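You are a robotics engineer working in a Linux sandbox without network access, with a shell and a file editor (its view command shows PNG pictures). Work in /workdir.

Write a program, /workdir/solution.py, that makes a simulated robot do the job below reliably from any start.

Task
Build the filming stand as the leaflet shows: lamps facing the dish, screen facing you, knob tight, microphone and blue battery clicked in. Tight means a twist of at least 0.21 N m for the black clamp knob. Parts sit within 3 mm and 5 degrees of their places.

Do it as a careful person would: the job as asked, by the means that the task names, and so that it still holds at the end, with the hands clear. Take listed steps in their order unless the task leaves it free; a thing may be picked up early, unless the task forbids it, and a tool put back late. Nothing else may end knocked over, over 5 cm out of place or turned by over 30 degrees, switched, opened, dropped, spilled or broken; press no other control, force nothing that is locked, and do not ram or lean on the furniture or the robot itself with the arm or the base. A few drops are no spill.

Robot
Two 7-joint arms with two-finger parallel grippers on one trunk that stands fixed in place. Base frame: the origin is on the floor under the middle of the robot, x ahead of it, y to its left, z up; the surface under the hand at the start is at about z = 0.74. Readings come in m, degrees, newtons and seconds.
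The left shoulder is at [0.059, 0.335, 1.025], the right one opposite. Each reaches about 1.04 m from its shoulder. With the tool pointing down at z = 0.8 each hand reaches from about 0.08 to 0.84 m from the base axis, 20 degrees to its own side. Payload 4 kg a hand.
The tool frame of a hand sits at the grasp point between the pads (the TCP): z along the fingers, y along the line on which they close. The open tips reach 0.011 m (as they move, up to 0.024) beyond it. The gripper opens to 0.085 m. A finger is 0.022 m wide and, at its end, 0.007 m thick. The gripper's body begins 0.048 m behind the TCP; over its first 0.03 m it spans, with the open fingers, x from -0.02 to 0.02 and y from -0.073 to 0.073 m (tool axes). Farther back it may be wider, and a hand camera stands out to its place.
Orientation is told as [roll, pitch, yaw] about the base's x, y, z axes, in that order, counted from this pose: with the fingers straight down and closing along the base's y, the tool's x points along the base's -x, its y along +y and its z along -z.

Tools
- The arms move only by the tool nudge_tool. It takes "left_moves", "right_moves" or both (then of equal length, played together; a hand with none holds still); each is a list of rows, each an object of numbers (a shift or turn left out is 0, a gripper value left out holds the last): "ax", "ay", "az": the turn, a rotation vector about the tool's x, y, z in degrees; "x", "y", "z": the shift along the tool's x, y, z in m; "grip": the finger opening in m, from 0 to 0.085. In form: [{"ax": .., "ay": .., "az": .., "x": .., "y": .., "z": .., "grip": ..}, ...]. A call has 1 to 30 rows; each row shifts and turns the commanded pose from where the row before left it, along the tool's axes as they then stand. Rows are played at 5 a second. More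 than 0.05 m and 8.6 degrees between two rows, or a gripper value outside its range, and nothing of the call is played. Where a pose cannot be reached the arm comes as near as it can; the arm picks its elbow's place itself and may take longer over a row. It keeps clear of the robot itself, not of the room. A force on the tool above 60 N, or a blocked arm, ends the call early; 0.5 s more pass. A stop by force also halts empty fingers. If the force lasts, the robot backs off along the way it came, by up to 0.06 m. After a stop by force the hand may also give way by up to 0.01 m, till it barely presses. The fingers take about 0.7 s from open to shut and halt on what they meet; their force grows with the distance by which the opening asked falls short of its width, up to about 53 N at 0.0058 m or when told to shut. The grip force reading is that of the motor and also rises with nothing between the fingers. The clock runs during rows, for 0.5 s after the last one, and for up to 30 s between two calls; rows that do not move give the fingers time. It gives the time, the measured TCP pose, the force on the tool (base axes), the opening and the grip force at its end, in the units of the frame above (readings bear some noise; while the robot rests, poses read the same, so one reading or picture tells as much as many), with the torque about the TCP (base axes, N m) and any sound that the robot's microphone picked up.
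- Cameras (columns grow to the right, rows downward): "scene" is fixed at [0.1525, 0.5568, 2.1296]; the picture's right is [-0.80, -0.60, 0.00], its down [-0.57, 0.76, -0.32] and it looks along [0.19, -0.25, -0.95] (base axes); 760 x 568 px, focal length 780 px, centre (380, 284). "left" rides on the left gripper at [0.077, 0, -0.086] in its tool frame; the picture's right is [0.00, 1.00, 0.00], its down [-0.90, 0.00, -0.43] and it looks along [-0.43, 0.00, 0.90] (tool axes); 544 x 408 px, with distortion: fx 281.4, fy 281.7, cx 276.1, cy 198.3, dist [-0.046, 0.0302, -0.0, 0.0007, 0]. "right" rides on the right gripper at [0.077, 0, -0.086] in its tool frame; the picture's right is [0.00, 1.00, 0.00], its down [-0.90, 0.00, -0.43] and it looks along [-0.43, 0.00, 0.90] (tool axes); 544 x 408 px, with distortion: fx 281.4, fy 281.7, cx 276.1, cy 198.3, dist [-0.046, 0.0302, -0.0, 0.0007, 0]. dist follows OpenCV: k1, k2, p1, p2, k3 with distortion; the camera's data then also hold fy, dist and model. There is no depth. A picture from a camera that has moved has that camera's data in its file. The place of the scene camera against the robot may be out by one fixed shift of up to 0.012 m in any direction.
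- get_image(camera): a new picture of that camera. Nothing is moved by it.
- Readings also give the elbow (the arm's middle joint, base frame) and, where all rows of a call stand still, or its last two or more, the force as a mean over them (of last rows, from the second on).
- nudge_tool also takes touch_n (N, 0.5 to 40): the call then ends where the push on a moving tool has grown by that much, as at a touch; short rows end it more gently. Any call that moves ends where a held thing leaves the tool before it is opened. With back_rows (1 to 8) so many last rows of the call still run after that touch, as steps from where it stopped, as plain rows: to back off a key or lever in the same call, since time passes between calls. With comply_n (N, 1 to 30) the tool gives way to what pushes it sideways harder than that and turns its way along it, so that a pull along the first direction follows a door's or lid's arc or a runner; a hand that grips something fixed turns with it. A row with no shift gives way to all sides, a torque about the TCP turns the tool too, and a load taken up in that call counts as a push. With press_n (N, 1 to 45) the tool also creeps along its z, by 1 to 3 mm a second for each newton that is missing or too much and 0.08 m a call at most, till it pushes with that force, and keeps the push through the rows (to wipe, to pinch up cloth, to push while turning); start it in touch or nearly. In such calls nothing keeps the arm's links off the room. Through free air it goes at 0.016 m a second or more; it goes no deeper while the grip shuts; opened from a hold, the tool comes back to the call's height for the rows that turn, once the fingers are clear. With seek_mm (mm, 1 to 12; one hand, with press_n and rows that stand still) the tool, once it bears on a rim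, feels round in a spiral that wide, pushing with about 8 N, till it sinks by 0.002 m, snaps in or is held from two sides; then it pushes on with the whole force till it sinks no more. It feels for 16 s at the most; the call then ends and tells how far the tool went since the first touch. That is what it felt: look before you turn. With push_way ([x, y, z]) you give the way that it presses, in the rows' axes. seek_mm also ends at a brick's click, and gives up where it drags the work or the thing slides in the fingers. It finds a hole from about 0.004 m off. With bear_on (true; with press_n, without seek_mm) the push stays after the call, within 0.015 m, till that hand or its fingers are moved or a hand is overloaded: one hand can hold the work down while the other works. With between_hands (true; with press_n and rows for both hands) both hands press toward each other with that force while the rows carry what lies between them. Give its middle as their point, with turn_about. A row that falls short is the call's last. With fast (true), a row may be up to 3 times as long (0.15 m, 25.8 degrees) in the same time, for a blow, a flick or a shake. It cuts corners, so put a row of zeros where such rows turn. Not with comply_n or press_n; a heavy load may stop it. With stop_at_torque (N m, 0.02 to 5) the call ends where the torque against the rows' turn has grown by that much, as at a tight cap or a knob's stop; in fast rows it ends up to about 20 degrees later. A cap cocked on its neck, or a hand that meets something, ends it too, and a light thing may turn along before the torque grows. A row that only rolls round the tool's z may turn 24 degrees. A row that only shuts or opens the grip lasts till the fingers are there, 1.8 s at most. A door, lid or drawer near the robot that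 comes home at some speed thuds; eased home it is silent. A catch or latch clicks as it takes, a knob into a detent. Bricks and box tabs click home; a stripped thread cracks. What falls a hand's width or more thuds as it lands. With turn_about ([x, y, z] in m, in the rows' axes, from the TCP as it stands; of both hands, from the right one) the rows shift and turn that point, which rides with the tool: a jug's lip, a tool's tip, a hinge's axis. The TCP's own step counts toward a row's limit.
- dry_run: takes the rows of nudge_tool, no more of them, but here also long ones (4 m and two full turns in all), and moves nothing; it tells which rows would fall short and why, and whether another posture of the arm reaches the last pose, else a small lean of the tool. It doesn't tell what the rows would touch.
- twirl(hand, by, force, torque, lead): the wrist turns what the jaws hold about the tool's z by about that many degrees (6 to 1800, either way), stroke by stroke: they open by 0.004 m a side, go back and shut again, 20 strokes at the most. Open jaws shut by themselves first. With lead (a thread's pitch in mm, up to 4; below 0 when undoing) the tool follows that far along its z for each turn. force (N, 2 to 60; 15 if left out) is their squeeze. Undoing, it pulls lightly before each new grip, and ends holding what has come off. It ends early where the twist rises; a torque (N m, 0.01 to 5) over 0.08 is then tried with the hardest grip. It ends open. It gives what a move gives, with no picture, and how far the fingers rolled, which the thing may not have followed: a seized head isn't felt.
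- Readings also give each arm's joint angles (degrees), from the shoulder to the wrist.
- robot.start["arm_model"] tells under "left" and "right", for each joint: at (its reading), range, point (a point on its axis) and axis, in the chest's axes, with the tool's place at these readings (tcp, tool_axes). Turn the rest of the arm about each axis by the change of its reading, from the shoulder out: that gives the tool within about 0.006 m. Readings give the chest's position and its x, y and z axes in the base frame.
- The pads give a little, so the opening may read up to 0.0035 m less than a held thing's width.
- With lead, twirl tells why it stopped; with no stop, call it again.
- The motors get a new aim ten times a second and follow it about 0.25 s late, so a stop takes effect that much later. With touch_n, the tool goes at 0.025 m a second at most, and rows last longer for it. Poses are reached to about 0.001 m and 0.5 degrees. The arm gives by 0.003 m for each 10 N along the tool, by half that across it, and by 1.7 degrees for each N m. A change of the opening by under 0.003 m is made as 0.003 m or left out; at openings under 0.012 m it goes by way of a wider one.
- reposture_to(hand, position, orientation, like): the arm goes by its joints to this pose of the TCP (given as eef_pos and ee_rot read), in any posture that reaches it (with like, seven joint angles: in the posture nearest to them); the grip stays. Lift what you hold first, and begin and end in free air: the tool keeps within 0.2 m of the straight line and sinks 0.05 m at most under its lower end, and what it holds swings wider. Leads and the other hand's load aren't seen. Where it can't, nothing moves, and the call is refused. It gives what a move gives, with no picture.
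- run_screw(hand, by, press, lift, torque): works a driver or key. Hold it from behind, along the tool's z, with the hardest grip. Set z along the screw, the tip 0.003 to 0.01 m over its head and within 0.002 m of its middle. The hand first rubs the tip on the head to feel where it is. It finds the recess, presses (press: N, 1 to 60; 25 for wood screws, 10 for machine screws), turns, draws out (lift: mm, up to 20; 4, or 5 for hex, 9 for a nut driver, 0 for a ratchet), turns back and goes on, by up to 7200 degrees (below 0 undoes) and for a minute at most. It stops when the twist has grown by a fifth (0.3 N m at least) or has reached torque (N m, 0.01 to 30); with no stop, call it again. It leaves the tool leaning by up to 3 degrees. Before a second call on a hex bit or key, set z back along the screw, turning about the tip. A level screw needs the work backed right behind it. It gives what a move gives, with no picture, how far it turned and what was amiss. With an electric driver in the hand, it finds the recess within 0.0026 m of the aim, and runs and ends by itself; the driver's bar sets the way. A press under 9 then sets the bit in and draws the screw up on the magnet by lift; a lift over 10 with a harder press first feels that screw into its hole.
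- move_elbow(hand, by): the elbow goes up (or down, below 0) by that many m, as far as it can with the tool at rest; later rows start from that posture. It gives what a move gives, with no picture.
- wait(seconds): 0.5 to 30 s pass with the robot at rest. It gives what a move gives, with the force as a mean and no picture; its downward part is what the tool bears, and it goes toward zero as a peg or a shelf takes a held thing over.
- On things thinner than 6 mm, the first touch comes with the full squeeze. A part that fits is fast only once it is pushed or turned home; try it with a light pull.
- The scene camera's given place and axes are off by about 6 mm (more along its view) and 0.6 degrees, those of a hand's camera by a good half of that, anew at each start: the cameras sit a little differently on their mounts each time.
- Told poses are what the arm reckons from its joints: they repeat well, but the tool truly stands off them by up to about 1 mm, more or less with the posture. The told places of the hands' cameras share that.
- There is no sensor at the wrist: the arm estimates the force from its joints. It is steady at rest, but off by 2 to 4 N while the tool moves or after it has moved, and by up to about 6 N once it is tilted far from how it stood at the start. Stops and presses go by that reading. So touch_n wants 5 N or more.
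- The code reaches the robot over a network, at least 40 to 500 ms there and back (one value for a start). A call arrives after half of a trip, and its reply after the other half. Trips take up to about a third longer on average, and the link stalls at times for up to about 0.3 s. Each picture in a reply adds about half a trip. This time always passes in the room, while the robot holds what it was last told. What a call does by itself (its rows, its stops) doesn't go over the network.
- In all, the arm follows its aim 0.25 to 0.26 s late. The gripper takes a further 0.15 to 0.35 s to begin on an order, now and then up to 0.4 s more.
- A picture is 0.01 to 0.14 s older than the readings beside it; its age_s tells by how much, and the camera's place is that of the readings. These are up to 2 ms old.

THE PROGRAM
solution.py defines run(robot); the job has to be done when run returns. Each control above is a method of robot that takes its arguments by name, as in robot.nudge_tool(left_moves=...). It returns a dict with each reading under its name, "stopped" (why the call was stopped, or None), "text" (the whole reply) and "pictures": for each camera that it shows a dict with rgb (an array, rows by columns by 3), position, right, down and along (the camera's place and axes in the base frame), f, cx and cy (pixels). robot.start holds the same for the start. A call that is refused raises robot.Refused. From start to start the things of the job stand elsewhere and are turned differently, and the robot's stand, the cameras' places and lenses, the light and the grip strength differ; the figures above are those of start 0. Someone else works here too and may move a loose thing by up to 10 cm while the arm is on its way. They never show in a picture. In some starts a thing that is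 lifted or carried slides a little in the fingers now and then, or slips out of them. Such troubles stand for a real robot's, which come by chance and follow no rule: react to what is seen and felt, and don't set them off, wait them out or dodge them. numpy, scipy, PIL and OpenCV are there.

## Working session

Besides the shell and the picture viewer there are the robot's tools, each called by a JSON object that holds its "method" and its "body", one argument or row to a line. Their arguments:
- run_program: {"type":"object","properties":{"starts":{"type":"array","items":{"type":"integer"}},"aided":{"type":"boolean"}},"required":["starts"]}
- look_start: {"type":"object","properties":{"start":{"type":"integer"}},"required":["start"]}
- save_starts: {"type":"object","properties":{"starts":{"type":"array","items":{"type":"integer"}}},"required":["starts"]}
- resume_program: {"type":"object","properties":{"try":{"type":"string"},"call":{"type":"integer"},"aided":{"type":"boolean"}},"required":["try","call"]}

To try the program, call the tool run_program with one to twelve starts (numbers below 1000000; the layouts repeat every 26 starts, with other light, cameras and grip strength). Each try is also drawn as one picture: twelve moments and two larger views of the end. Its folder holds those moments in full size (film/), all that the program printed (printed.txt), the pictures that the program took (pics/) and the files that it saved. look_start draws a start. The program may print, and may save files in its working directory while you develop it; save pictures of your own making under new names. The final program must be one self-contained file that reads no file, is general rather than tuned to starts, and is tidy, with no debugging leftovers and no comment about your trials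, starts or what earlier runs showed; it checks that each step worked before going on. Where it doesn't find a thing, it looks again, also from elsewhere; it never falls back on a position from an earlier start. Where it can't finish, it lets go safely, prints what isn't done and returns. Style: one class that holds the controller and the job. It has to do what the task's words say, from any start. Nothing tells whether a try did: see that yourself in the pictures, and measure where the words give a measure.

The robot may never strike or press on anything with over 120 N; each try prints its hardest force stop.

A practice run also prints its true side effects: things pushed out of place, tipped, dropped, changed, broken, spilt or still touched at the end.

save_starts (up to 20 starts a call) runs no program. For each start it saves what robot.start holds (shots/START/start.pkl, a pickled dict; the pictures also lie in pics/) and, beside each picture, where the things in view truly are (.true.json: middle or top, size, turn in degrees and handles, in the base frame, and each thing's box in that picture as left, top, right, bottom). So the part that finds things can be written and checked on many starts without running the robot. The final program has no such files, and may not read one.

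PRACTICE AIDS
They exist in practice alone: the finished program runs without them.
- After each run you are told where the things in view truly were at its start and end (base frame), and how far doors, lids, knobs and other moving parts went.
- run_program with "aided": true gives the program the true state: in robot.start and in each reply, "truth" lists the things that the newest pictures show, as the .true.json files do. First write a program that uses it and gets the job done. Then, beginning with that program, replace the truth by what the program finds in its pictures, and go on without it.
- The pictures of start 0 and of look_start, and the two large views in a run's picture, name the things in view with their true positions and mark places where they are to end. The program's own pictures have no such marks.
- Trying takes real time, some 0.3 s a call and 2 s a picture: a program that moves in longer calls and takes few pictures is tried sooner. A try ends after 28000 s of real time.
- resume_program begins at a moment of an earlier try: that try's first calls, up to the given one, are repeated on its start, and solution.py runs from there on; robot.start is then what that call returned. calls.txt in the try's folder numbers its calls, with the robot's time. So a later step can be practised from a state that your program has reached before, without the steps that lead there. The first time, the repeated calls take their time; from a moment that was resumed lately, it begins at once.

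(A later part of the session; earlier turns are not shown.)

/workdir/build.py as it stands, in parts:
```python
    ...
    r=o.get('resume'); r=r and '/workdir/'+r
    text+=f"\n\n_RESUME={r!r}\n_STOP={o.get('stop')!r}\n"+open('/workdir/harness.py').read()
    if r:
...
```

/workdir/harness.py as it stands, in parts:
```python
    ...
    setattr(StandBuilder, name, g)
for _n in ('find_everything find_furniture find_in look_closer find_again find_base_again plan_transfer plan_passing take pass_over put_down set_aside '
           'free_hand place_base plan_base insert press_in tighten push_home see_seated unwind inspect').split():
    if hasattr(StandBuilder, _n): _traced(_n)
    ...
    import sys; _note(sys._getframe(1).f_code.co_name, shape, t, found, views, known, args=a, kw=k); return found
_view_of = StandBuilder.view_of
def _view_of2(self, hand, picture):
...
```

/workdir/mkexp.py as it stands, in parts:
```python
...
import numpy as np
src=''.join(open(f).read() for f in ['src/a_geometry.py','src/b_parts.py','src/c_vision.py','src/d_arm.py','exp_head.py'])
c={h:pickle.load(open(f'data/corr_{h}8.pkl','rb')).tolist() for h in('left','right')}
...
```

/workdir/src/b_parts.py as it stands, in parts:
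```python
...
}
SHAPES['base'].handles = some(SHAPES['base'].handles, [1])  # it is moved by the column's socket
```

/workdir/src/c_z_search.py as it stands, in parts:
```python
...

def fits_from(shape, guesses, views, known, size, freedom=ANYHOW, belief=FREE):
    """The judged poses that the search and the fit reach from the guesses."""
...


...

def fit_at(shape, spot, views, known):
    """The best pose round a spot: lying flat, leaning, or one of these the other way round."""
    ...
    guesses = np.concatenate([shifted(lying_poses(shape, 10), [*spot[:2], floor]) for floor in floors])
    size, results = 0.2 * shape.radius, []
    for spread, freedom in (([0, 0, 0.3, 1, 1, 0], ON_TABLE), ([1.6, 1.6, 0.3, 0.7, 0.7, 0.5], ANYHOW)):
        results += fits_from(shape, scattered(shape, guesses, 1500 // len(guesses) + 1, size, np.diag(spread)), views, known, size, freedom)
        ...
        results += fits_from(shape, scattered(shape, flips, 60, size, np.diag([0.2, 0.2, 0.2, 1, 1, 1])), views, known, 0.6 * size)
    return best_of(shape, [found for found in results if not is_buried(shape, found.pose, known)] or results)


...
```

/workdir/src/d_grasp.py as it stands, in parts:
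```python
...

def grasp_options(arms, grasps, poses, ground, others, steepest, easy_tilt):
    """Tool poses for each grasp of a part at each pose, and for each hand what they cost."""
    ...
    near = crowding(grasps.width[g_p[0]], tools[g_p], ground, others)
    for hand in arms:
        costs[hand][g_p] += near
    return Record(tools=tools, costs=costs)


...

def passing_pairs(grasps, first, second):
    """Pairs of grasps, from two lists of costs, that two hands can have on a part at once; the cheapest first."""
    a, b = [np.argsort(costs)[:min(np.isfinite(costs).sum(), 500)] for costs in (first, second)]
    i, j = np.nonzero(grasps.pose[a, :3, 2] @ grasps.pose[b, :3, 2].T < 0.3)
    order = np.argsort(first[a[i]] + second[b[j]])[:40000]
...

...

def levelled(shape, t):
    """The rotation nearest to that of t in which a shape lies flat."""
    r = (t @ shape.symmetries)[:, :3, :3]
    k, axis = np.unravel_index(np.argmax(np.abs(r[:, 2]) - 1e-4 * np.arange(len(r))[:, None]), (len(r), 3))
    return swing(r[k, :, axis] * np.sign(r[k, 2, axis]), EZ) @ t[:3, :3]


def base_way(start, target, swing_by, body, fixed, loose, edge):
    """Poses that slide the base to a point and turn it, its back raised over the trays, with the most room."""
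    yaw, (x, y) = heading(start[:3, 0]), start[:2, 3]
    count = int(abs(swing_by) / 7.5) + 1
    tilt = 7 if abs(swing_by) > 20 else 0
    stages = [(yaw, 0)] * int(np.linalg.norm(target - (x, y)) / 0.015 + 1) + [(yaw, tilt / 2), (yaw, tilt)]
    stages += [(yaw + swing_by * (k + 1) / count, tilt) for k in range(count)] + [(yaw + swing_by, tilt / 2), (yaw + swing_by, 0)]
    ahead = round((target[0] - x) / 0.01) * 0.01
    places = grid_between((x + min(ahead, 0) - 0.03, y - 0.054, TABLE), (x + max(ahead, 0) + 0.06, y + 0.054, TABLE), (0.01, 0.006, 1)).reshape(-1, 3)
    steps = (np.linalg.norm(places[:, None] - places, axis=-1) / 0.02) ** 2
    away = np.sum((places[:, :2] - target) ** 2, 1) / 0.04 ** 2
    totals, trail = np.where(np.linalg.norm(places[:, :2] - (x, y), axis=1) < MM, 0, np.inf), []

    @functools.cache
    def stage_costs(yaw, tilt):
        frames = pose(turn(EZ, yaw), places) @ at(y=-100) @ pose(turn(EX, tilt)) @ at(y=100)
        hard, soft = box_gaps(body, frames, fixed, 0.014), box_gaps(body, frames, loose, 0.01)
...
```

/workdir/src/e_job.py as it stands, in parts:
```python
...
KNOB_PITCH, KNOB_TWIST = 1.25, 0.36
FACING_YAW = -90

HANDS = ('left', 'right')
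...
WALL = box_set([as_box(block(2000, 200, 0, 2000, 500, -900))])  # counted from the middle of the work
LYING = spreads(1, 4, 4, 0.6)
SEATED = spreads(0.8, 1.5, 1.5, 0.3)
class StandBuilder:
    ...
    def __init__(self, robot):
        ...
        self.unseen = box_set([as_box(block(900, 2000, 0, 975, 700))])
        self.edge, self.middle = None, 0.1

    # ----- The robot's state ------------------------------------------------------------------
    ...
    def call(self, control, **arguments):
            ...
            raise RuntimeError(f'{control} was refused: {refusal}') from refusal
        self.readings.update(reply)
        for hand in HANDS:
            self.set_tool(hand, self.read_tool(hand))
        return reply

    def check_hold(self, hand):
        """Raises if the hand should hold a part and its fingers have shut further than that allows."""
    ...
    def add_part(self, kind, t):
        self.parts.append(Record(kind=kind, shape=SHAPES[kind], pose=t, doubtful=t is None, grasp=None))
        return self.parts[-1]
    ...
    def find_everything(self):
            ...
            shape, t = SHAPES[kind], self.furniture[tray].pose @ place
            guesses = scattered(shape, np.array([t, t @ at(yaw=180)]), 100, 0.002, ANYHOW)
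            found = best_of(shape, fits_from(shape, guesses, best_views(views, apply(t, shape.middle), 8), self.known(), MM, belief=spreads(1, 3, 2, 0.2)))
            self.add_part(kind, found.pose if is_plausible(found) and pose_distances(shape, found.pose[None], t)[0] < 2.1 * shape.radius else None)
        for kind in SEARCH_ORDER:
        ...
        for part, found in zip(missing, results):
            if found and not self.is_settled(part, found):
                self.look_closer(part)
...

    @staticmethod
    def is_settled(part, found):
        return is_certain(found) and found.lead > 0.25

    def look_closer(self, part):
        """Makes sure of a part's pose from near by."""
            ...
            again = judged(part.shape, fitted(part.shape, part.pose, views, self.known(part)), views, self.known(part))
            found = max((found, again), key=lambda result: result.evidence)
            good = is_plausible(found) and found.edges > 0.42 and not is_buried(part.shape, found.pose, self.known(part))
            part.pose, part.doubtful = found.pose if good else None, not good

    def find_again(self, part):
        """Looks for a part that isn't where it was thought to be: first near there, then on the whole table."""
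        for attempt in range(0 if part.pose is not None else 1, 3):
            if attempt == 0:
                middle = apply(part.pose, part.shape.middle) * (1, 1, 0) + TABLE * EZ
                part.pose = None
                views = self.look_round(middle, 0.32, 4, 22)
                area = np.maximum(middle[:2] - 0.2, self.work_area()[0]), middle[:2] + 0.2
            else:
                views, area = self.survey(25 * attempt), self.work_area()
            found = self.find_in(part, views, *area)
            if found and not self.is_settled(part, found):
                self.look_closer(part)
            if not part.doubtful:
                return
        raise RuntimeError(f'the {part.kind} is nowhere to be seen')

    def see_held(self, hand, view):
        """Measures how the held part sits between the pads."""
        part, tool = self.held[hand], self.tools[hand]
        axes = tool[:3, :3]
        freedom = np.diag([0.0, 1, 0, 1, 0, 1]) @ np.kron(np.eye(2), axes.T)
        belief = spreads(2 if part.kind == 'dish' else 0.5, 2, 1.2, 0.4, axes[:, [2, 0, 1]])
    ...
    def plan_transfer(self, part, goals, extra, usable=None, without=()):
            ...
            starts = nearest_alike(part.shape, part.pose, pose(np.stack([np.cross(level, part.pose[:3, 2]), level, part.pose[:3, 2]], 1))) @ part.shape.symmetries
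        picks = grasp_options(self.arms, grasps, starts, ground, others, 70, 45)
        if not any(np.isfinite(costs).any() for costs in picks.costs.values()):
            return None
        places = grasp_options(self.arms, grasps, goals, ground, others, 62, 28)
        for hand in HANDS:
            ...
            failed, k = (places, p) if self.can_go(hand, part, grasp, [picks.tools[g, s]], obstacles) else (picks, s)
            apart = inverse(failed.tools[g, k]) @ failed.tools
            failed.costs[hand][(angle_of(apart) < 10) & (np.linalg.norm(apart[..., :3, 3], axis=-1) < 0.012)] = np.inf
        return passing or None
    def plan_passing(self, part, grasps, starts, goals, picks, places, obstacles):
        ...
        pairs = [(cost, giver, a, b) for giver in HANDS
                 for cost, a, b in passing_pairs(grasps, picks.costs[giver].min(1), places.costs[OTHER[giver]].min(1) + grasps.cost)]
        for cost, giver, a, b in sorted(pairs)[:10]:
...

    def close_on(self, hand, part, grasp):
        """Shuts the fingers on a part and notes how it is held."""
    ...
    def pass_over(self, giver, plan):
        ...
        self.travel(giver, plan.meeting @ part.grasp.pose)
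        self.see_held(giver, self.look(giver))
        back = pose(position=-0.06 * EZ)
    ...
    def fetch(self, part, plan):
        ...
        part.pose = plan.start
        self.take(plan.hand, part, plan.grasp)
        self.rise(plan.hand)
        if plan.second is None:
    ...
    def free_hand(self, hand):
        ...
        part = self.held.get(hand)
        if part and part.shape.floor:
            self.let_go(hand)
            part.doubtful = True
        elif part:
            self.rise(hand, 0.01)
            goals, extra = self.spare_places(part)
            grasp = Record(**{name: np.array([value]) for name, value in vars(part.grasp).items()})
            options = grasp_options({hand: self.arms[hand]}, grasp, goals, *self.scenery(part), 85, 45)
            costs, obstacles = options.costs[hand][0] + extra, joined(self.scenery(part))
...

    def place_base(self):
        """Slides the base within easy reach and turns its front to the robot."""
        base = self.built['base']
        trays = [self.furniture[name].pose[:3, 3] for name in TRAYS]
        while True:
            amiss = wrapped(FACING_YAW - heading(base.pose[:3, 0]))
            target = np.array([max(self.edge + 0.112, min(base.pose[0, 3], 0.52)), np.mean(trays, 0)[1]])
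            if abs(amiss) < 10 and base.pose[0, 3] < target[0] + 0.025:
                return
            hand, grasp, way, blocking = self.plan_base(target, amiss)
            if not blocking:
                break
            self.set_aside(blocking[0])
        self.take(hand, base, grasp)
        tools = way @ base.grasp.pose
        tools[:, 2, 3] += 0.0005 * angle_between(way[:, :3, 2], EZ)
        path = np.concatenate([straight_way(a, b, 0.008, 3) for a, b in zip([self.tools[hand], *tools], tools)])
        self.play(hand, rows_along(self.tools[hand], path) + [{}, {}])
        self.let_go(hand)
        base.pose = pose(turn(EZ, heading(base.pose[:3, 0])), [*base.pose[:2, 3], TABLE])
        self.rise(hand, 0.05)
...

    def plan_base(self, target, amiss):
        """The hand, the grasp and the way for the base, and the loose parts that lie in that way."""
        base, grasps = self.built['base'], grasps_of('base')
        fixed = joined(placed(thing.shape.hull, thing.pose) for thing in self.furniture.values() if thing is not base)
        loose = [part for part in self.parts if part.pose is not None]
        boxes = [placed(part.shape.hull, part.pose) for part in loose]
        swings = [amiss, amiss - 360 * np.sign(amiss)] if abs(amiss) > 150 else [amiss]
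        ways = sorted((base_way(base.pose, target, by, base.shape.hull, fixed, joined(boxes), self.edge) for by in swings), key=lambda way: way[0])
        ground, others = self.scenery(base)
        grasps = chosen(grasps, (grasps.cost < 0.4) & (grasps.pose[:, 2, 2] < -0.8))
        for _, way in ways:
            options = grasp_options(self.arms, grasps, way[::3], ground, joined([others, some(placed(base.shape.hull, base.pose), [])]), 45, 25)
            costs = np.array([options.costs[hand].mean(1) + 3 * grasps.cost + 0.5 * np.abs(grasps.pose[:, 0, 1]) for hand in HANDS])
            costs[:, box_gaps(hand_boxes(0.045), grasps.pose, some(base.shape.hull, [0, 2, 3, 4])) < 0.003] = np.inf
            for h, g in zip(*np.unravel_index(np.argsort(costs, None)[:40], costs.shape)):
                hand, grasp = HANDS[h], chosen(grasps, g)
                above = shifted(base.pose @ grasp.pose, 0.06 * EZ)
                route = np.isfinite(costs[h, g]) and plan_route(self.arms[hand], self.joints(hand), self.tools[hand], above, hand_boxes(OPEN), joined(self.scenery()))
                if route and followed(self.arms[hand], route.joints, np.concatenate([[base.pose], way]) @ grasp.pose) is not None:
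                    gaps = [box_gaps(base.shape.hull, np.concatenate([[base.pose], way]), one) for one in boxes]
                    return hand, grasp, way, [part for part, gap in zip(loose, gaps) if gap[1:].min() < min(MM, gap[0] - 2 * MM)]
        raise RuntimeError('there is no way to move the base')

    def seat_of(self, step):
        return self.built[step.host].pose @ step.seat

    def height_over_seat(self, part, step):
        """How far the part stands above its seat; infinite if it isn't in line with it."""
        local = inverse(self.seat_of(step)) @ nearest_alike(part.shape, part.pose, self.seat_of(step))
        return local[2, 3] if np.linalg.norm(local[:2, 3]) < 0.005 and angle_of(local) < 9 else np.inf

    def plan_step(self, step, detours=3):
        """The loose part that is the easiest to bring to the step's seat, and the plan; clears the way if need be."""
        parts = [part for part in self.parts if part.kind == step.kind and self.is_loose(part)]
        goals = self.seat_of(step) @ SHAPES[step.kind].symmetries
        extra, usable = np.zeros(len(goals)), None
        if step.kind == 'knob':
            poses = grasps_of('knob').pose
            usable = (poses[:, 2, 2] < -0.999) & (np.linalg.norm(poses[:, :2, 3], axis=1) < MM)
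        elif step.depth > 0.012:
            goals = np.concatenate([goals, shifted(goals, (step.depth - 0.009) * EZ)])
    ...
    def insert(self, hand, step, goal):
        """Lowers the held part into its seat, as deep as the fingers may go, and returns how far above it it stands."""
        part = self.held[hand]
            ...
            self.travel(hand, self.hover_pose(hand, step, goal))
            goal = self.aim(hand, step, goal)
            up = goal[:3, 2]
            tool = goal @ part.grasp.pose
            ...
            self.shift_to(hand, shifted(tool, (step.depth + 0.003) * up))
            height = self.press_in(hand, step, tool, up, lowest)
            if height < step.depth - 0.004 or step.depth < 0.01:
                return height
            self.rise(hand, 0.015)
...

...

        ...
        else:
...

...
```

View /workdir/tmp/m.png

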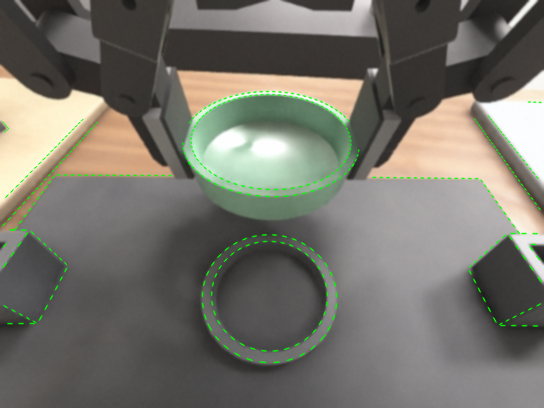

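```bash
cd /workdir && cp -r src tmp/src_015 && cat > tmp/ed.py <<'E'
import re
def sub(f,a,b,n=1):
    p='/workdir/src/'+f if '/' not in f else f; s=open(p).read()
    assert s.count(a)>=1,('missing',a[:80])
    assert n==0 or s.count(a)==n,('count',s.count(a),a[:80])
    open(p,'w').write(s.replace(a,b))
def redef(f,name,text):
    """replace a function/method by name (text includes its def line)"""
    p='/workdir/src/'+f; s=open(p).read()
    m=re.search(r'^( *)(@[^\n]*\n *)?def '+name+r'\(',s,re.M); assert m,name
    ind=len(m.group(1)); rest=s[m.end():]
    e=re.search(r'\n+(?= {0,%d}[^ \n)])'%ind,rest)
    end=m.end()+(e.start() if e else len(rest.rstrip('\n')))
    if not text: 
        open(p,'w').write(s[:m.start()].rstrip('\n')+s[end:]); return
    open(p,'w').write(s[:m.start()]+text.strip('\n')+s[end:])
E
cat > tmp/p1.py <<'E'
from tmp.ed import *
sub('b_parts.py',"some(SHAPES['base'].handles, [1])  # it is moved by the column's socket","some(SHAPES['base'].handles, [1, 5, 6])  # it is moved by its square sockets")
# ---- flat prior
redef('d_grasp.py','levelled','')
sub('c_z_search.py','''def fit_at(shape, spot, views, known):''','''def levelled(shape, t):
    """The rotation nearest to that of t in which a shape lies flat."""
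    r = (t @ shape.symmetries)[:, :3, :3]
    k, axis = np.unravel_index(np.argmax(np.abs(r[:, 2]) - 1e-4 * np.arange(len(r))[:, None]), (len(r), 3))
    return swing(r[k, :, axis] * np.sign(r[k, 2, axis]), EZ) @ t[:3, :3]


def lean_of(shape, t):
    return angle_of(levelled(shape, t).T @ t[:3, :3])


def laid_flat(shape, found, views, known):
    """A result with the shape flat on its floor, if the views go nearly as well with that; else the result as it is."""
    r, middle = levelled(shape, found.pose), apply(found.pose, shape.middle)
    flat = pose(r, middle - r @ shape.middle)
    rise = floor_heights(known, middle[None])[0] - apply(flat, shape.corners)[:, 2].min()
    if lean_of(shape, found.pose) > 8 or abs(rise) > 0.005:
        return found
    level = judged(shape, fitted(shape, shifted(flat, rise * EZ), views, known, STANDING), views, known)
    return Record(**{**vars(found), **vars(level)}) if level.evidence > 0.88 * found.evidence - 3 else found


def fit_at(shape, spot, views, known):''')
sub('c_z_search.py','''    size, results = 0.2 * shape.radius, []
    for spread''','''    if spot[2] > floors.max() + shape.radius:
        guesses = np.concatenate([guesses, shifted(guesses, (spot[2] - floors.max() - 0.5 * shape.radius) * EZ)])
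    size, results = 0.2 * shape.radius, []
    for spread''')
sub('c_z_search.py','''    return best_of(shape, [found for found in results if not is_buried(shape, found.pose, known)] or results)''',
'''    best = best_of(shape, [found for found in results if not is_buried(shape, found.pose, known)] or results)
    return laid_flat(shape, best, views, known)''')
sub('e_job.py','''            guesses = scattered(shape, np.array([t, t @ at(yaw=180)]), 100, 0.002, ANYHOW)
            found = best_of(shape, fits_from(shape, guesses, best_views(views, apply(t, shape.middle), 8), self.known(), MM, belief=spreads(1, 3, 2, 0.2)))
''','''            guesses = scattered(shape, np.array([t, t @ at(yaw=180)]), 100, 0.002, SLIDING)
            near = best_views(views, apply(t, shape.middle), 8)
            found = best_of(shape, fits_from(shape, guesses, near, self.known(), MM, ON_TABLE, spreads(0.02, 3, 2, 0.02)))
''')
sub('e_job.py','''            found = max((found, again), key=lambda result: result.evidence)
''','''            found = max((found, laid_flat(part.shape, again, views, self.known(part))), key=lambda result: result.evidence)
''')
sub('e_job.py','''    @staticmethod
    def is_settled(part, found):
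        return is_certain(found) and found.lead > 0.25

''','')
sub('e_job.py','self.is_settled(part, found)','is_settled(found)',2)
sub('c_z_search.py','''def fits_from(''','''def is_settled(found):
    return is_certain(found) and found.lead > 0.25


def fits_from(''')
# ---- sight cost
sub('d_grasp.py','''def grasp_options(arms, grasps, poses, ground, others, steepest, easy_tilt):''','''def is_screened(tools, points, others):
    """Whether something stands between the hand's camera, a little above each tool pose, and each point."""
    eyes, blocked = apply(tools, MOUNT[None, :3, 3])[:, 0] + 0.02 * EZ, np.zeros(len(tools), bool)
    for first in range(0, len(tools), 1000):
        part = slice(first, first + 1000)
        blocked[part] = boxes_hide(others, eyes[part], points[part] + 0.012 * EZ)
    return blocked


def grasp_options(arms, shape, grasps, poses, ground, others, steepest, easy_tilt):''')
sub('d_grasp.py','''    for hand in arms:
        costs[hand][g_p] += near
''','''    free = np.isfinite(near)
    near[free] += 1.5 * is_screened(tools[g_p][free], apply(poses, shape.middle[None])[g_p[1][free], 0], others)
    for hand in arms:
        costs[hand][g_p] += near
''')
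sub('e_job.py','grasp_options(self.arms, grasps, starts,','grasp_options(self.arms, part.shape, grasps, starts,')
sub('e_job.py','grasp_options(self.arms, grasps, goals,','grasp_options(self.arms, part.shape, grasps, goals,')
sub('e_job.py','grasp_options({hand: self.arms[hand]}, grasp, goals,','grasp_options({hand: self.arms[hand]}, part.shape, grasp, goals,')
# ---- pairs
sub('d_grasp.py','''def passing_pairs(grasps, first, second):''','''def opposed(first, second):
    """For two lists of tool poses, 0 where the hands come from different sides and infinite elsewhere."""
    return np.where(first[:, :3, 2] @ second[:, :3, 2].T < 0.3, 0, np.inf)


def apart(first, second):
    """For two lists of tool poses on the base, 0 where the hands have different sockets and infinite elsewhere."""
    return np.where(np.linalg.norm(first[:, None, :3, 3] - second[:, :3, 3], axis=-1) > 0.1, 0, np.inf)


def balanced(first, second):
    """The same, but only where the line between the hands passes near the base's middle, so that they can lift it."""
    a, b = first[:, None, :3, 3] * (1, 1, 0), second[:, :3, 3] * (1, 1, 0)
    return apart(first, second) + np.where(np.linalg.norm(np.cross(a, unit(b - a)), axis=-1) < 0.04, 0, np.inf)


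def grasp_pairs(grasps, first, second, suiting):''')
sub('d_grasp.py','np.nonzero(grasps.pose[a, :3, 2] @ grasps.pose[b, :3, 2].T < 0.3)','np.nonzero(suiting(grasps.pose[a], grasps.pose[b]) == 0)')
sub('e_job.py','''passing_pairs(grasps, picks.costs[giver].min(1), places.costs[OTHER[giver]].min(1) + grasps.cost)]''','''grasp_pairs(grasps, picks.costs[giver].min(1), places.costs[OTHER[giver]].min(1) + grasps.cost, opposed)]''')
sub('e_job.py','''            apart = inverse(failed.tools[g, k]) @ failed.tools
            failed.costs[hand][(angle_of(apart) < 10) & (np.linalg.norm(apart[..., :3, 3], axis=-1) < 0.012)] = np.inf''','''            between = inverse(failed.tools[g, k]) @ failed.tools
            failed.costs[hand][(angle_of(between) < 10) & (np.linalg.norm(between[..., :3, 3], axis=-1) < 0.012)] = np.inf''')
redef('d_grasp.py','base_way','''
def base_way(start, target, swing_by, lift, body, fixed, loose):
    """The cost and the poses of the way with the most room on which the base, raised by `lift`, turns and gets to a point."""
    yaw, (x, y) = heading(start[:3, 0]), start[:2, 3]
    count = int(abs(swing_by) / 7.5) + 1
    yaws = [yaw] * int(np.linalg.norm(target - (x, y)) / 0.015 + 1) + [yaw + swing_by * (k + 1) / count for k in range(count)]
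    ahead = round((target[0] - x) / 0.01) * 0.01
    low, high = (x + min(ahead, 0) - 0.04, y - 0.054, TABLE), (x + max(ahead, 0) + 0.04, y + 0.054, TABLE)
    places = grid_between(low, high, (0.01, 0.006, 1)).reshape(-1, 3)
    steps = (np.linalg.norm(places[:, None] - places, axis=-1) / 0.02) ** 2
    away = np.sum((places[:, :2] - target) ** 2, 1) / 0.04 ** 2
    totals, trail = np.where(np.linalg.norm(places[:, :2] - (x, y), axis=1) < MM, 0, np.inf), []

    @functools.cache
    def stage(yaw, height):
        frames = pose(turn(EZ, yaw), places + height * EZ)
        hard, soft = box_gaps(body, frames, fixed, 0.014), box_gaps(body, frames, loose, 0.012)
        return frames, 60 * (hard < 2 * MM) + ((0.014 - hard) / 0.008) ** 2 + np.minimum((0.012 - soft) / 0.006, 2.5) ** 2

    for yaw in yaws + yaws[-1:] * 2:
        frames, costs = stage(yaw, lift)
        trail.append((frames, np.argmin(totals + steps, 1)))
        totals = np.min(totals + steps, 1) + costs + 0.1 * away
    totals += 10 * away + 3 * stage(yaw, 0)[1]
    k = np.argmin(totals)
    cost, way = totals[k], [stage(yaw, 0)[0][k]]
    for frames, before in reversed(trail):
        way.append(frames[k])
        k = before[k]
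    return cost, np.array([start, shifted(start, lift * EZ), *way[::-1]])
''')
# ---- moving
redef('e_job.py','play','''
    def play_together(self, rows, **options):
        """Plays equally many rows for each of some hands and tells why they were stopped, if they were."""
        stopped = None
        for first in range(0, max(map(len, rows.values()), default=0), 30):
            if not stopped:
                stopped = self.call('nudge_tool', **{f'{hand}_moves': rows[hand][first:first + 30] for hand in rows}, **options)['stopped']
        return stopped

    def play(self, hand, rows, **options):
        stopped = self.play_together({hand: rows}, **options)
        self.check_hold(hand)
        return stopped
''')
redef('e_job.py','check_hold','''
    def spans(self, hand, width):
        """Whether the fingers stand as they do on something of this width."""
        return max(0.3 * width, width - 0.007) < self.opening(hand)

    def check_hold(self, hand):
        """Raises if the hand should hold a part and its fingers have shut further than that allows."""
        part = self.held.get(hand)
        if part and not self.spans(hand, part.grasp.width):
            del self.held[hand]
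            part.doubtful = True
            raise RuntimeError(f'the {part.kind} slipped out of the {hand} hand')
''')
redef('e_job.py','close_on','''
    def shut_on(self, hand, kind, grasp):
        self.grip(hand, max(grasp.width - 0.003, 0) if grasp.edgewise else 0)
        if not self.spans(hand, grasp.width) or self.opening(hand) > grasp.width + 0.005:
            self.grip(hand, min(grasp.width + 0.016, OPEN))
            raise RuntimeError(f'the {hand} hand did not get hold of the {kind}')

    def close_on(self, hand, part, grasp):
        """Shuts the fingers on a part and notes how it is held."""
        self.shut_on(hand, part.kind, grasp)
        short = (inverse(part.pose @ grasp.pose) @ self.tools[hand])[:3, 3] * (1, 0, 1)
        part.grasp = Record(**{**vars(grasp), 'pose': grasp.pose @ pose(position=short)})
        part.doubtful, self.held[hand] = False, part
''')
redef('e_job.py','take','''
    def reach_round(self, hand, part, grasp):
        """Looks at a part from above and comes down round it."""
        if self.opening(hand) < OPEN - 0.005:
            self.grip(hand, OPEN)
        above = cleared(hand_boxes(OPEN), part.pose @ grasp.pose, joined(self.scenery()))
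        self.travel(hand, above)
        view, part.doubtful = self.look(hand), True
        belief, freedom = (FLAT, ON_TABLE) if lean_of(part.shape, part.pose) < 0.5 else (LEANING, np.diag([0.2, 0.2, 1, 1, 1, 0]))
        found = refitted(part.shape, part.pose, [view], self.known(part), belief, 0.003, freedom)
        if found.edges < 0.33 or found.colours < 0.25 or found.moved > 0.008:
            raise RuntimeError(f'the {part.kind} is not as it was')
        part.pose = found.pose
        tool = part.pose @ grasp.pose
        opening = best_opening(grasp.width, tool, self.scenery(part)[1])
        self.shift_to(hand, shifted(tool, (above[2, 3] - tool[2, 3]) * EZ), opening=opening)
        if self.feel_to(hand, tool) > 0.004:
            raise RuntimeError(f'the {hand} hand met something on its way down to the {part.kind}')
''')
sub('e_job.py',"LYING = spreads(1, 4, 4, 0.6)","FLAT = spreads(0.05, 4, 4, 0.2)\nLEANING = spreads(1, 4, 4, 0.6)")
sub('e_job.py','''        self.take(plan.hand, part, plan.grasp)
''','''        self.rest(OTHER[plan.hand])
        self.reach_round(plan.hand, part, plan.grasp)
        self.close_on(plan.hand, part, plan.grasp)
''')
sub('e_job.py','''        if part and part.shape.floor:
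            self.let_go(hand)
            part.doubtful = True
        elif part:
''','''        if part:
''')
redef('e_job.py','place_base','''
    def place_base(self):
        """Brings the base within easy reach, with its front to the robot."""
        base = self.built['base']
        target = np.array([max(self.edge + 0.115, min(base.pose[0, 3], 0.52)), self.middle])
        for _ in range(8):
            amiss = wrapped(FACING_YAW - heading(base.pose[:3, 0]))
            far = base.pose[0, 3] > target[0] + 0.025
            if abs(amiss) < 5 and not far:
                return
            plan = self.plan_base(target, amiss) or (far and self.plan_base(target, 0))
            if not plan:
                raise RuntimeError('there is no way to move the base')
            if plan.blocking:
                self.set_aside(plan.blocking[0])
            else:
                self.carry_base(plan)
                self.find_base_again()
        raise RuntimeError('the base did not come all the way')
''')
redef('e_job.py','plan_base','''
    def plan_base(self, target, amiss):
        """The way for the base, a grasp for each hand and the loose parts that lie in that way; or None."""
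        base, grasps = self.built['base'], grasps_of('base')
        fixed = joined(placed(thing.shape.hull, thing.pose) for thing in self.furniture.values() if thing is not base)
        loose = [part for part in self.parts if part.pose is not None]
        boxes = [placed(part.shape.hull, part.pose) for part in loose]
        lift, suiting = (BASE_LIFT, balanced) if abs(amiss) > 15 else (0, apart)
        way = base_way(base.pose, target, amiss, lift, base.shape.hull, fixed, joined(boxes))[1]
        gaps = [box_gaps(base.shape.hull, way, one) for one in boxes]
        blocking = [part for part, gap in zip(loose, gaps) if gap.min() < min(MM, gap[0] - 2 * MM)]
        grasps = chosen(grasps, (grasps.cost < 0.6) & (grasps.pose[:, 2, 2] < -0.8))
        options = grasp_options(self.arms, base.shape, grasps, way[[*range(0, len(way), 3), -1]], *self.scenery(base, *blocking), 45, 25)
        costs = [options.costs[hand].mean(1) + 3 * grasps.cost + 1.5 * np.abs(grasps.pose[:, 0, 1]) for hand in HANDS]
        for _, *pair in grasp_pairs(grasps, *costs, suiting):
            holds = {hand: chosen(grasps, g) for hand, g in zip(HANDS, pair)}
            if all(self.can_follow(hand, way @ holds[hand].pose) for hand in HANDS):
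                return Record(holds=holds, way=way, blocking=blocking)
        return None

    def can_follow(self, hand, tools):
        """Whether an arm can get from its resting posture to the first of the tool poses, and on through the others."""
        arm, above = self.arms[hand], shifted(tools[0], 0.06 * EZ)
        joints = followed(arm, np.array(EASY_POSTURES[hand], float), straight_way(forward(arm, np.array([EASY_POSTURES[hand]]))[0][0], self.rest_pose(hand)))[-1]
        route = plan_route(arm, joints, self.rest_pose(hand), above, hand_boxes(OPEN), joined(self.scenery()))
        return route is not None and followed(arm, route.joints, tools) is not None

    def carry_base(self, plan):
        """Takes the base by two of its sockets, moves it along the planned way and lets go."""
        base = self.built['base']
        for hand in HANDS:
            self.rest(hand)
        for hand in HANDS:
            self.reach_round(hand, base, plan.holds[hand])
        try:
            for hand in HANDS:
                self.shut_on(hand, 'base', plan.holds[hand])
            starts = dict(self.tools)
            way = shifted(plan.way, 0.2 * (plan.way[:, 2:3, 3] - plan.way[0, 2, 3]) * EZ)  # the arms sag under the load
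            moves = np.concatenate([straight_way(a, b, 0.007, 3) for a, b in zip(way, way[1:])]) @ inverse(way[0])
            if self.play_together({hand: rows_along(starts[hand], moves @ starts[hand]) + [{}] for hand in HANDS}):
                holding = [hand for hand in HANDS if self.spans(hand, plan.holds[hand].width)]
                drops = {hand: (starts[hand][2, 3] - self.tools[hand][2, 3]) * np.linspace(0.1, 1, 10)[:, None] * EZ for hand in holding}
                self.play_together({hand: rows_along(self.tools[hand], shifted(self.tools[hand], drops[hand])) for hand in holding}, touch_n=20)
            moved = self.tools['left'] @ inverse(starts['left']) @ base.pose
            base.pose = pose(turn(EZ, heading(moved[:3, 0])), [*moved[:2, 3], TABLE])
        finally:
            self.play_together({hand: [{'grip': plan.holds[hand].width + 0.018}, {}] for hand in HANDS})
        for hand in HANDS:
            self.rise(hand, 0.05)
''')
sub('e_job.py',"FACING_YAW = -90","FACING_YAW = -90\nBASE_LIFT = 0.02")
# ---- seeing the held part
redef('e_job.py','see_held','''
    def see_held(self, hand, views):
        """Measures how the held part sits between the pads."""
        part, tool = self.held[hand], self.tools[hand]
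        axes = tool[:3, :3]
        freedom = np.diag([0.0, 1, 0, 1, 0, 1]) @ np.kron(np.eye(2), axes.T)
        belief = spreads(2 if part.kind == 'dish' else 0.5, 2, 1.2, 0.4, axes[:, [2, 0, 1]])
        found = refitted(part.shape, part.pose, views, self.known(part), belief, 0.008, freedom, apply(tool, 0.01 * EZ))
        if found.edges > 0.25:
            part.pose, part.grasp.pose = found.pose, inverse(found.pose) @ tool
        elif found.due > 60:
            raise RuntimeError(f'the {part.kind} does not sit in the hand as it should')
''')
sub('e_job.py','self.see_held(giver, self.look(giver))','self.see_held(giver, [self.look(giver)])')
redef('e_job.py','aim','''
    def look_across(self, hand, step):
        """A list with the other hand's view of the held part, shifted so that it shows the host where that is thought to be."""
        other, host = OTHER[hand], self.built[step.host]
        mouth = apply(step.seat, step.depth * EZ)
        across = unit(self.tools[hand][:3, 1] * (1, 1, 0))
        views = self.look_at(other, apply(host.pose, mouth), 0.24, across * np.sign(across @ (0.6, SIDE[hand], 0)) - 0.8 * EZ)
        self.rest(other)
        for view in views:
            found = refitted(host.shape, host.pose, [view], self.known(host), spreads(0.2, 0.2, 1.5, 1), 0.002, SLIDING)
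            if found.edges > 0.3:
                view.camera = shifted(view.camera, apply(host.pose, mouth) - apply(found.pose, mouth))
        return views

    def aim(self, hand, step, goal, both=False):
        """Looks at the held part and at its host, with one camera or both, and returns the part's seat as it now shows."""
        view = self.look(hand)
        self.see_held(hand, [view])
        self.see_stand(view, step.host)
        if both:
            self.see_held(hand, [view, *self.look_across(hand, step)])
        return nearest_alike(self.held[hand].shape, self.seat_of(step), goal)
''')
sub('e_job.py','''            goal = self.aim(hand, step, goal)
            tool, up = goal @ part.grasp.pose''','''            goal = self.aim(hand, step, goal, attempt > 0)
            tool, up = goal @ part.grasp.pose''')
sub('/workdir/harness.py',"plan_passing take pass_over","plan_passing reach_round carry_base look_across find_placed check_stand pass_over")
E
python tmp/p1.py && python build.py && cat tmp/sim.py
```

```text
2562 lines
"""kinematic dry run of the job from survey checkpoints: python tmp/sim.py run..."""
from dev import *
import traceback
def stub(shape,t,*a,**k): return Record(pose=t,edges=.7,colours=.8,due=900,evidence=500,moved=0,lead=1)
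import dev;dev.refitted=stub
class Dry(StandBuilder):
    def __init__(s,st): vars(s).update(vars(st));s.want=0;s.clock=0;s.notes=[];s.calls=0
    def call(s,control,**k):
        s.calls+=1;s.readings['stopped']=None;s.readings['heard']='click'
        if control=='twirl': s.readings['stopped']='torque asked';s.readings[k['hand']+'_width']=.047
        if control=='reposture_to':
            h=k['hand'];T=pose(tool_rotation(k['orientation'][2]),k['position']);q=np.array(k['like'],float)
            for _ in range(20): q,_=joint_step(s.arms[h],q,T)
            s.readings[h+'_joint angles']=q;s.set_tool(h,T);s.notes.append('REPOSTURE');s.clock+=8
        if control=='move_elbow':
            h=k['hand'];q=s.joints(h);T=s.tools[h]
            for _ in range(30):
                q=q-np.array([0,0,np.clip(q[2],-3,3),0,0,0,0])
                for _ in range(2): q,_=joint_step(s.arms[h],q,T)
            s.readings[h+'_joint angles']=q;s.clock+=2
        for h in HANDS:
            rows=k.get(h+'_moves',[]);T=s.tools[h];q=s.joints(h);s.clock+=len(rows)*.2+.4
            for w in rows:
                T=T@pose(Rotation.from_rotvec(np.radians([w.get(a,0) for a in('ax','ay','az')])).as_matrix(),[w.get(a,0) for a in'xyz'])
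                for _ in range(3): q,e=joint_step(s.arms[h],q,T)
                if e>.004 or (q<s.arms[h].limits[0]).any() or (q>s.arms[h].limits[1]).any(): s.notes.append('SHORT')
                if 'grip' in w: s.readings[h+'_width']=max(w['grip'],s.want)
            s.readings[h+'_joint angles']=q;s.set_tool(h,T)
        return s.readings
    def close_on(s,hand,part,grasp):
        s.want=grasp.width;super().close_on(hand,part,grasp);s.want=0
    def look(s,hand): return None
    def see_seated(s,hand,part,step):
        part.pose=nearest_alike(part.shape,s.seat_of(step),part.pose);return 0
    def find_base_again(s): s.built['base'].doubtful=False
    def find_again(s,part):
        if part.pose is None: raise RuntimeError('missing')
        part.doubtful=False
    def put_down(s,hand,goal):
        part=s.held[hand];s.travel(hand,cleared(s.body(hand),goal@part.grasp.pose,joined(s.scenery(part))));s.shift_to(hand,goal@part.grasp.pose);s.let_go(hand);s.rise(hand,.05);s.notes.append('aside '+part.kind)
    def fetch(s,part,plan):
        g=plan.second or plan.grasp;tilt=lambda t:int(angle_between(t[:3,2],-EZ))
        s.notes.append(f"{plan.hand[0]}{'>' if plan.second else ''} c{plan.cost:.0f} t{tilt(plan.start@plan.grasp.pose)}/{tilt(plan.goal@g.pose)}{' EDGE' if g.edgewise else ''}");return super().fetch(part,plan)
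    def persist(s,name,action,kind=None):
        t=time.time();s.notes=[]
        try: super().persist(name,action,kind)
        finally: s.out.append(f"{name}[{time.time()-t:.0f}s {' '.join(dict.fromkeys(s.notes))}]")
if __name__=='__main__':
  for r in sys.argv[1:]:
    b=Dry(state(r));b.find_everything=lambda:None;b.out=[];print('==',r)
    for p in b.parts:
        if p.pose is None:
            c=[t['centre'] for t in truths(int(r.split('start')[-1])) if t['kind']==p.kind][0];p.pose=pose(position=np.array(c)-p.shape.middle);p.doubtful=False
    try: b.run()
    except Exception: print(traceback.format_exc()[-400:])
    print(' '.join(b.out),f'clock {b.clock:.0f} calls {b.calls}',flush=True)
```

```bash
cd /workdir && cat > tmp/p2.py <<'E'
from tmp.ed import *
sub('e_job.py','''        self.readings.update(reply)
''','''        self.readings.update(reply)
        self.clicked |= 'click' in str(reply.get('heard'))
''')
sub('e_job.py',"        self.edge, self.middle = None, 0.1\n","        self.edge, self.middle, self.clicked = None, 0.1, False\n")
sub('e_job.py',"pose=t, doubtful=t is None, grasp=None))","pose=t, doubtful=t is None, grasp=None, jammed=False))")
redef('e_job.py','find_again','''
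    def find_again(self, part):
        """Looks for a part that may not be where it was: first there and near there, then on the whole table."""
        if part.pose is not None:
            middle, others = apply(part.pose, part.shape.middle), self.known(part)
            was, part.doubtful = part.pose, True
            views = self.look_round((middle + (*middle[:2], TABLE)) / 2, 0.3, 4, 24)
            still = judged(part.shape, fitted(part.shape, was, views, others, spreads(2, 3, 3, 2), 3), views, others)
            found = self.find_in(part, views, np.maximum(middle[:2] - 0.2, self.work_area()[0]), middle[:2] + 0.2)
            elsewhere = found is None or pose_distances(part.shape, found.pose[None], was)[0] > 2 * part.shape.radius
            if is_plausible(still) and still.edges > 0.45 and (elsewhere or still.evidence > found.evidence):
                part.pose, part.doubtful = laid_flat(part.shape, still, views, others).pose, False
            elif found and not is_settled(found):
                self.look_closer(part)
        for offset in (25, 50):
            if part.doubtful:
                found = self.find_in(part, self.survey(offset), *self.work_area())
                if found and not is_settled(found):
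                    self.look_closer(part)
        if part.doubtful:
            raise RuntimeError(f'the {part.kind} is nowhere to be seen')
''')
sub('e_job.py','''        parts = [part for part in self.parts if part.kind == step.kind and self.is_loose(part)]
''','''        parts = self.parts_for(step)
''')
sub('e_job.py','''    def plan_step(self''','''    def parts_for(self, step):
        """The loose parts of the step's kind; only the one at the seat, if one has been left there."""
        parts = [part for part in self.parts if part.kind == step.kind and self.is_loose(part)]
        shape, seat = SHAPES[step.kind], self.seat_of(step)
        there = [part for part in parts if part.pose is not None and box_gaps(shape.hull, part.pose, placed(shape.hull, seat))[0] < 0.01]
        return there[:1] or parts

    def plan_step(self''')
sub('e_job.py','''            height = self.press_in(hand, step, tool, up, lowest)
            if height < step.depth - 0.004 or step.depth < 0.01:
                return height
''','''            self.clicked = False
            height = self.press_in(hand, step, tool, up, lowest)
            if height < step.depth - 0.004 or step.depth < 0.01:
                return self.press_to_click(hand, up) if step.clicks and lowest == 0 else None
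''')
sub('e_job.py','''as deep as the fingers may go, and returns how far above it it stands."""''','''as deep as the fingers may go."""''')
sub('e_job.py','''    def tighten(self''','''    def press_to_click(self, hand, up):
        """Pushes ever harder until a click is heard."""
        for force in (20, 32, 45):
            if not self.clicked:
                self.play(hand, [{}] * 8, press_n=force, push_way=(-up @ self.tools[hand][:3, :3]).tolist())

    def tighten(self''')
redef('e_job.py','push_home','''
    def push_home(self, part, step):
        """Pushes on the part's top with the shut fingertips of a hand, and returns that hand."""
        seat, height = self.seat_of(step), self.height_over_seat(part, step)
        top = apply(nearest_alike(part.shape, part.pose, seat), step.press)
        yaws = heading(seat[:3, 1]) + np.arange(0, 360, 180 if step.kind in ('head', 'camera') else 30)
        yaw, pitch = np.array(list(itertools.product(yaws, (0, -12, 12, -24, 24)))).T
        r = tool_rotation(yaw, pitch)
        tools = pose(r, top - r @ (tip_reach(0) * EZ) - 0.009 * np.sign(-r[:, 2, :1] * (pitch != 0)[:, None]) * r[:, :, 0])
        costs = (pitch / 12) ** 2 + crowding(np.zeros(len(tools)), shifted(tools, -(height + MM) * EZ), *self.scenery(part))
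        costs = np.array([costs + strain(self.arms[hand], shifted(tools, 0.02 * EZ)) + (angle_of(inverse(self.tools[hand]) @ tools) / 150) ** 2
                          + 3 * np.linalg.norm(self.tools[hand][:3, 3] - top) for hand in HANDS])
        for h, k in zip(*np.unravel_index(np.argsort(costs, None)[:min(np.isfinite(costs).sum(), 10)], costs.shape)):
            hand = HANDS[h]
            self.rest(OTHER[hand])
            self.grip(hand, 0)
            route = self.route(hand, shifted(tools[k], 0.025 * EZ))
            if route:
                self.follow(hand, route)
                self.shift_to(hand, shifted(tools[k], 0.01 * EZ))
                self.feel_to(hand, shifted(tools[k], -(height + 0.006) * EZ), 12)
                if step.clicks:
                    self.press_to_click(hand, EZ)
                self.shift_to(hand, shifted(self.tools[hand], 0.045 * EZ), 0.012)
                return hand
        raise RuntimeError(f'there is no way to push on the {part.kind}')
''')
redef('e_job.py','see_seated','''
    def seated_fit(self, part, step, views):
        """The best pose for a part that stands in its seat, home or not."""
        others = self.known(part)
        poses = self.seat_of(step) @ pose(position=np.arange(0, step.depth + 0.003, 0.003)[:, None] * EZ)
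        poses = poses[np.unique([0, np.argmax(pose_scores(part.shape, poses, views, MM).sum(0))])]
        poses = [fitted(part.shape, t, views, others, spreads(1.5, 2, 0.7, 1), 3, about=t[:3, 3]) for t in poses]
        home, *raised = [judged(part.shape, t, views, others) for t in poses]
        return raised[0] if raised and raised[0].evidence > 1.15 * home.evidence + 5 else home

    def see_seated(self, hand, part, step):
        """Looks at a part that has just been let go of, and returns how far above its seat it stands."""
        if self.opening(hand) < OPEN - 0.005 and box_gaps(hand_boxes(OPEN), self.tools[hand], self.obstacles(hand))[0] > 0.008:
            self.grip(hand, OPEN)
        view = self.look(hand)
        self.see_stand(view, step.host)
        found = self.seated_fit(part, step, [view])
        if found.edges < 0.4 or found.colours < 0.4:
            found = self.seated_fit(part, step, self.look_round(apply(found.pose, part.shape.middle), 0.24, 3, 35))
        if found.edges < 0.3 or found.colours < 0.3:
            raise RuntimeError(f'the {part.kind} does not show in its seat')
        part.pose, part.doubtful = found.pose, False
        return self.height_over_seat(part, step)
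''')
redef('e_job.py','fit_part','''
    def fit_part(self, step):
        """One step of the leaflet: fetches the part, puts it in, drives it home and checks it."""
        part = self.parts_for(step)[0]
        height = np.inf if part.doubtful else self.height_over_seat(part, step)
        if step.kind == 'knob' or part.jammed or height > step.depth - 0.004:
            part, plan = self.plan_step(step)
            on_thread = step.kind == 'knob' and height < step.depth - 0.0015
            hand = self.take(part, plan) if on_thread else self.fetch(part, plan)
            if not on_thread:
                self.insert(hand, step, plan.goal)
            if step.kind == 'knob':
                self.tighten(hand)
            else:
                self.let_go(hand)
            part.doubtful, part.jammed = True, False
            self.rise(hand, 0.04)
            height = self.see_seated(hand, part, step)
        self.finish_part(part, step, height)
''')
redef('e_job.py','finish_part','''
    def finish_part(self, part, step, height):
        """Pushes a part home if it stands proud of its seat or hasn't clicked, and notes it as built."""
        if step.kind not in ('dish', 'knob') and np.isfinite(height) and (height > 0.002 or step.clicks and not self.clicked):
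            height = self.see_seated(self.push_home(part, step), part, step)
        if height > (0.005 if step.kind == 'dish' else 0.003):
            part.jammed = not (step.clicks and self.clicked)
            raise RuntimeError(f'the {part.kind} is not home')
        part.pose = shifted(part.pose, -height * EZ)
        self.built[step.name] = part
''')
redef('e_job.py','fetch','''
    def take(self, part, plan):
        """Grips a part as planned, and returns the hand."""
        part.pose = plan.start
        self.rest(OTHER[plan.hand])
        self.reach_round(plan.hand, part, plan.grasp)
        self.close_on(plan.hand, part, plan.grasp)
        return plan.hand

    def fetch(self, part, plan):
        """Carries out a plan as far as holding the part in the hand that is to place it, and returns that hand."""
        self.rise(self.take(part, plan))
        if plan.second is None:
            return plan.hand
        self.pass_over(plan.hand, plan)
        return OTHER[plan.hand]
''')
sub('/workdir/harness.py',"_view_of = StandBuilder.view_of","""_seated_fit = StandBuilder.seated_fit
def _seated_fit2(self, part, step, views):
    found = _seated_fit(self, part, step, views)
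    if views: _note('seated', part.shape, self.seat_of(step), found, views, self.known(part))
    return found
StandBuilder.seated_fit = _seated_fit2
_view_of = StandBuilder.view_of""")
sub('/workdir/tmp/sim.py',"def __init__(s,st): vars(s).update(vars(st));","def __init__(s,st): vars(s).update(vars(st));s.clicked=False;[setattr(p,'jammed',False) for p in s.parts];")
sub('/workdir/tmp/sim.py',"s.calls+=1;","s.calls+=1;s.clicked=True;")
sub('/workdir/tmp/sim.py','''    def close_on(s,hand,part,grasp):
        s.want=grasp.width;super().close_on(hand,part,grasp);s.want=0''','''    def shut_on(s,hand,kind,grasp):
        s.want=grasp.width;super().shut_on(hand,kind,grasp);s.want=0
    def carry_base(s,plan):
        s.notes.append(' '.join(show(g.pose) for g in plan.holds.values())+' to '+show(plan.way[-1]));super().carry_base(plan)''')
sub('/workdir/tmp/sim.py',"part.pose=nearest_alike(part.shape,s.seat_of(step),part.pose);return 0","part.pose=nearest_alike(part.shape,s.seat_of(step),part.pose);part.doubtful=False;return 0")
E
python tmp/p2.py && python build.py && (timeout 550 python tmp/sim.py 015_start30 014_start32 > tmp/s1.txt & timeout 550 python tmp/sim.py 014_start27 014_start33 > tmp/s2.txt; wait; cut -c1-900 tmp/s1.txt tmp/s2.txt)
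```

```text
2597 lines
== 015_start30
The filming stand is built.
base[2s [-100.  -30.   39.] [180.   0.   0.] [100. -30.  39.] [180.   0.   0.] to [471.4 -24.4 740. ] [  0.   0. -90.]] reflector card[1s l c0 t0/0] dish[1s l c1 t0/0] monitor[1s l c0 t0/0] power bank[1s l c0 t0/0] left stalk[1s l c0 t0/0] right stalk[1s l c0 t1/0] left lamp[1s r c1 t23/0] right lamp[0s r c1 t0/0] left diffuser[1s r c2 t0/0] right diffuser[0s r c2 t1/0] left lamp battery[1s r c1 t0/0] right lamp battery[0s r c1 t0/0] column[1s l c0 t0/0] boom[2s l c1 t0/0] knob[1s l c1 t0/0] microphone[2s r> c6 t0/0] camera[1s r c1 t14/14] windshield[1s r c1 t0/0] blue battery[2s r> c8 t1/15] clock 606 calls 293
== 014_start32
The filming stand is built.
base[1s [-6.7 70.  61. ] [180. -30.   0.] [100. -30.  39.] [180.   0. 180.] to [552.1  29.8 740. ] [  0.   0. -90.]] reflector card[0s l c0 t1/0] dish[1s l c1 t0/0] monitor[0s l c0 t0/0] power bank[1s l c2 t15/14] left stalk[1s l c1 t15/14] right stalk[1s l c1 t14/14] left lamp[0s r c0 t0/0] right lamp[0s r c0 t0/0] left diffuser[0s r c3 t0/0] right diffuser[0s r c3 t15/14] left lamp battery[1s r c2 t1/0] right lamp battery[0s r c2 t0/0] column[0s l c1 t14/14] boom[0s l c1 t0/0] knob[1s l c1 t1/0] microphone[2s r> c6 t11/14] camera[0s r c1 t0/0] windshield[1s r c1 t15/15] blue battery[2s r c1 t1/0 aside blue battery r> c7 t0/0] clock 612 calls 302
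== 014_start27
The filming stand is built.
base[4s r c3 t10/14 aside yellow battery [-95. -30.  39.] [180.   0.   0.] [100. -30.  39.] [180.   0.   0.] to [433.2  83.4 740. ] [  0.   0. -90.]] reflector card[1s l c0 t1/0] dish[1s l c1 t14/14] monitor[1s l c0 t0/0] power bank[1s l> c5 t0/0] left stalk[1s l c0 t0/0] right stalk[1s l c0 t0/0] left lamp[1s l c1 t0/0] right lamp[0s r c1 t14/14] left diffuser[1s l c3 t14/15] right diffuser[0s r c2 t7/0] left lamp battery[2s r c2 t1/0] right lamp battery[2s r> c7 t14/0] column[1s l c0 t0/0] boom[2s l c1 t0/0] knob[1s l c1 t12/0] microphone[1s r c5 t45/44] camera[1s r c1 t0/0] windshield[1s r c1 t4/14] blue battery[13s r c4 t14/15 aside blue battery r> c7 t0/0] clock 667 calls 322
== 014_start33
The filming stand is built.
base[1s [-5.4 70.  59.7] [180.  15. 180.] [100. -30.  39.] [180.   0. 180.] to [547.   24.5 740. ] [  0.   0. -90.]] reflector card[0s l c0 t0/0] dish[1s l c1 t0/0] monitor[0s l c0 t1/0] power bank[0s l c1 t15/14] left stalk[1s l c1 t15/14] right stalk[0s l c1 t15/14] left lamp[1s r c0 t0/0] right lamp[0s r c0 t0/0] left diffuser[0s r c2 t0/0] right diffuser[0s r c2 t1/0] left lamp battery[0s r c2 t15/14] right lamp battery[0s r c2 t16/14] column[0s l c1 t15/14] boom[0s l c0 t0/0] knob[0s l c1 t0/0] microphone[3s r c2 t15/14 aside microphone r c5 t60/29] camera[0s r c1 t0/0] windshield[1s r c1 t15/15] blue battery[10s r c4 t4/29 aside blue battery r> c7 t0/0] clock 601 calls 301
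```

```bash
cd /workdir && python - <<'E'
from tmp.ed import *
sub('e_job.py',"(grasps.cost < 0.6) & (grasps.pose[:, 2, 2] < -0.8))","(grasps.cost < 0.6) & (grasps.pose[:, 2, 2] < -0.8) & (grasps.pose[:, 2, 3] > 0.041))")
E
python build.py; cat > sm.sh <<'E'
#!/bin/bash
# sm.sh NNN : troubles per run
for d in /workdir/runs/$1_start*; do s=${d##*start}; echo "-- $s (L$((s%26))) $(tail -1 $d/printed.txt | cut -c1-80)"; grep -E '^ *!!' $d/log.txt | sed 's/^ *!! //' | cut -c1-${W:-110} | uniq -c | sed -E 's/^ +1 /  /; s/^ +([0-9]+) /  \1x /' | head -${2:-8}; grep -A30 Traceback $d/log.txt | tail -3 | cut -c1-160; done
E
chmod +x sm.sh
```

```text
2597 lines
```

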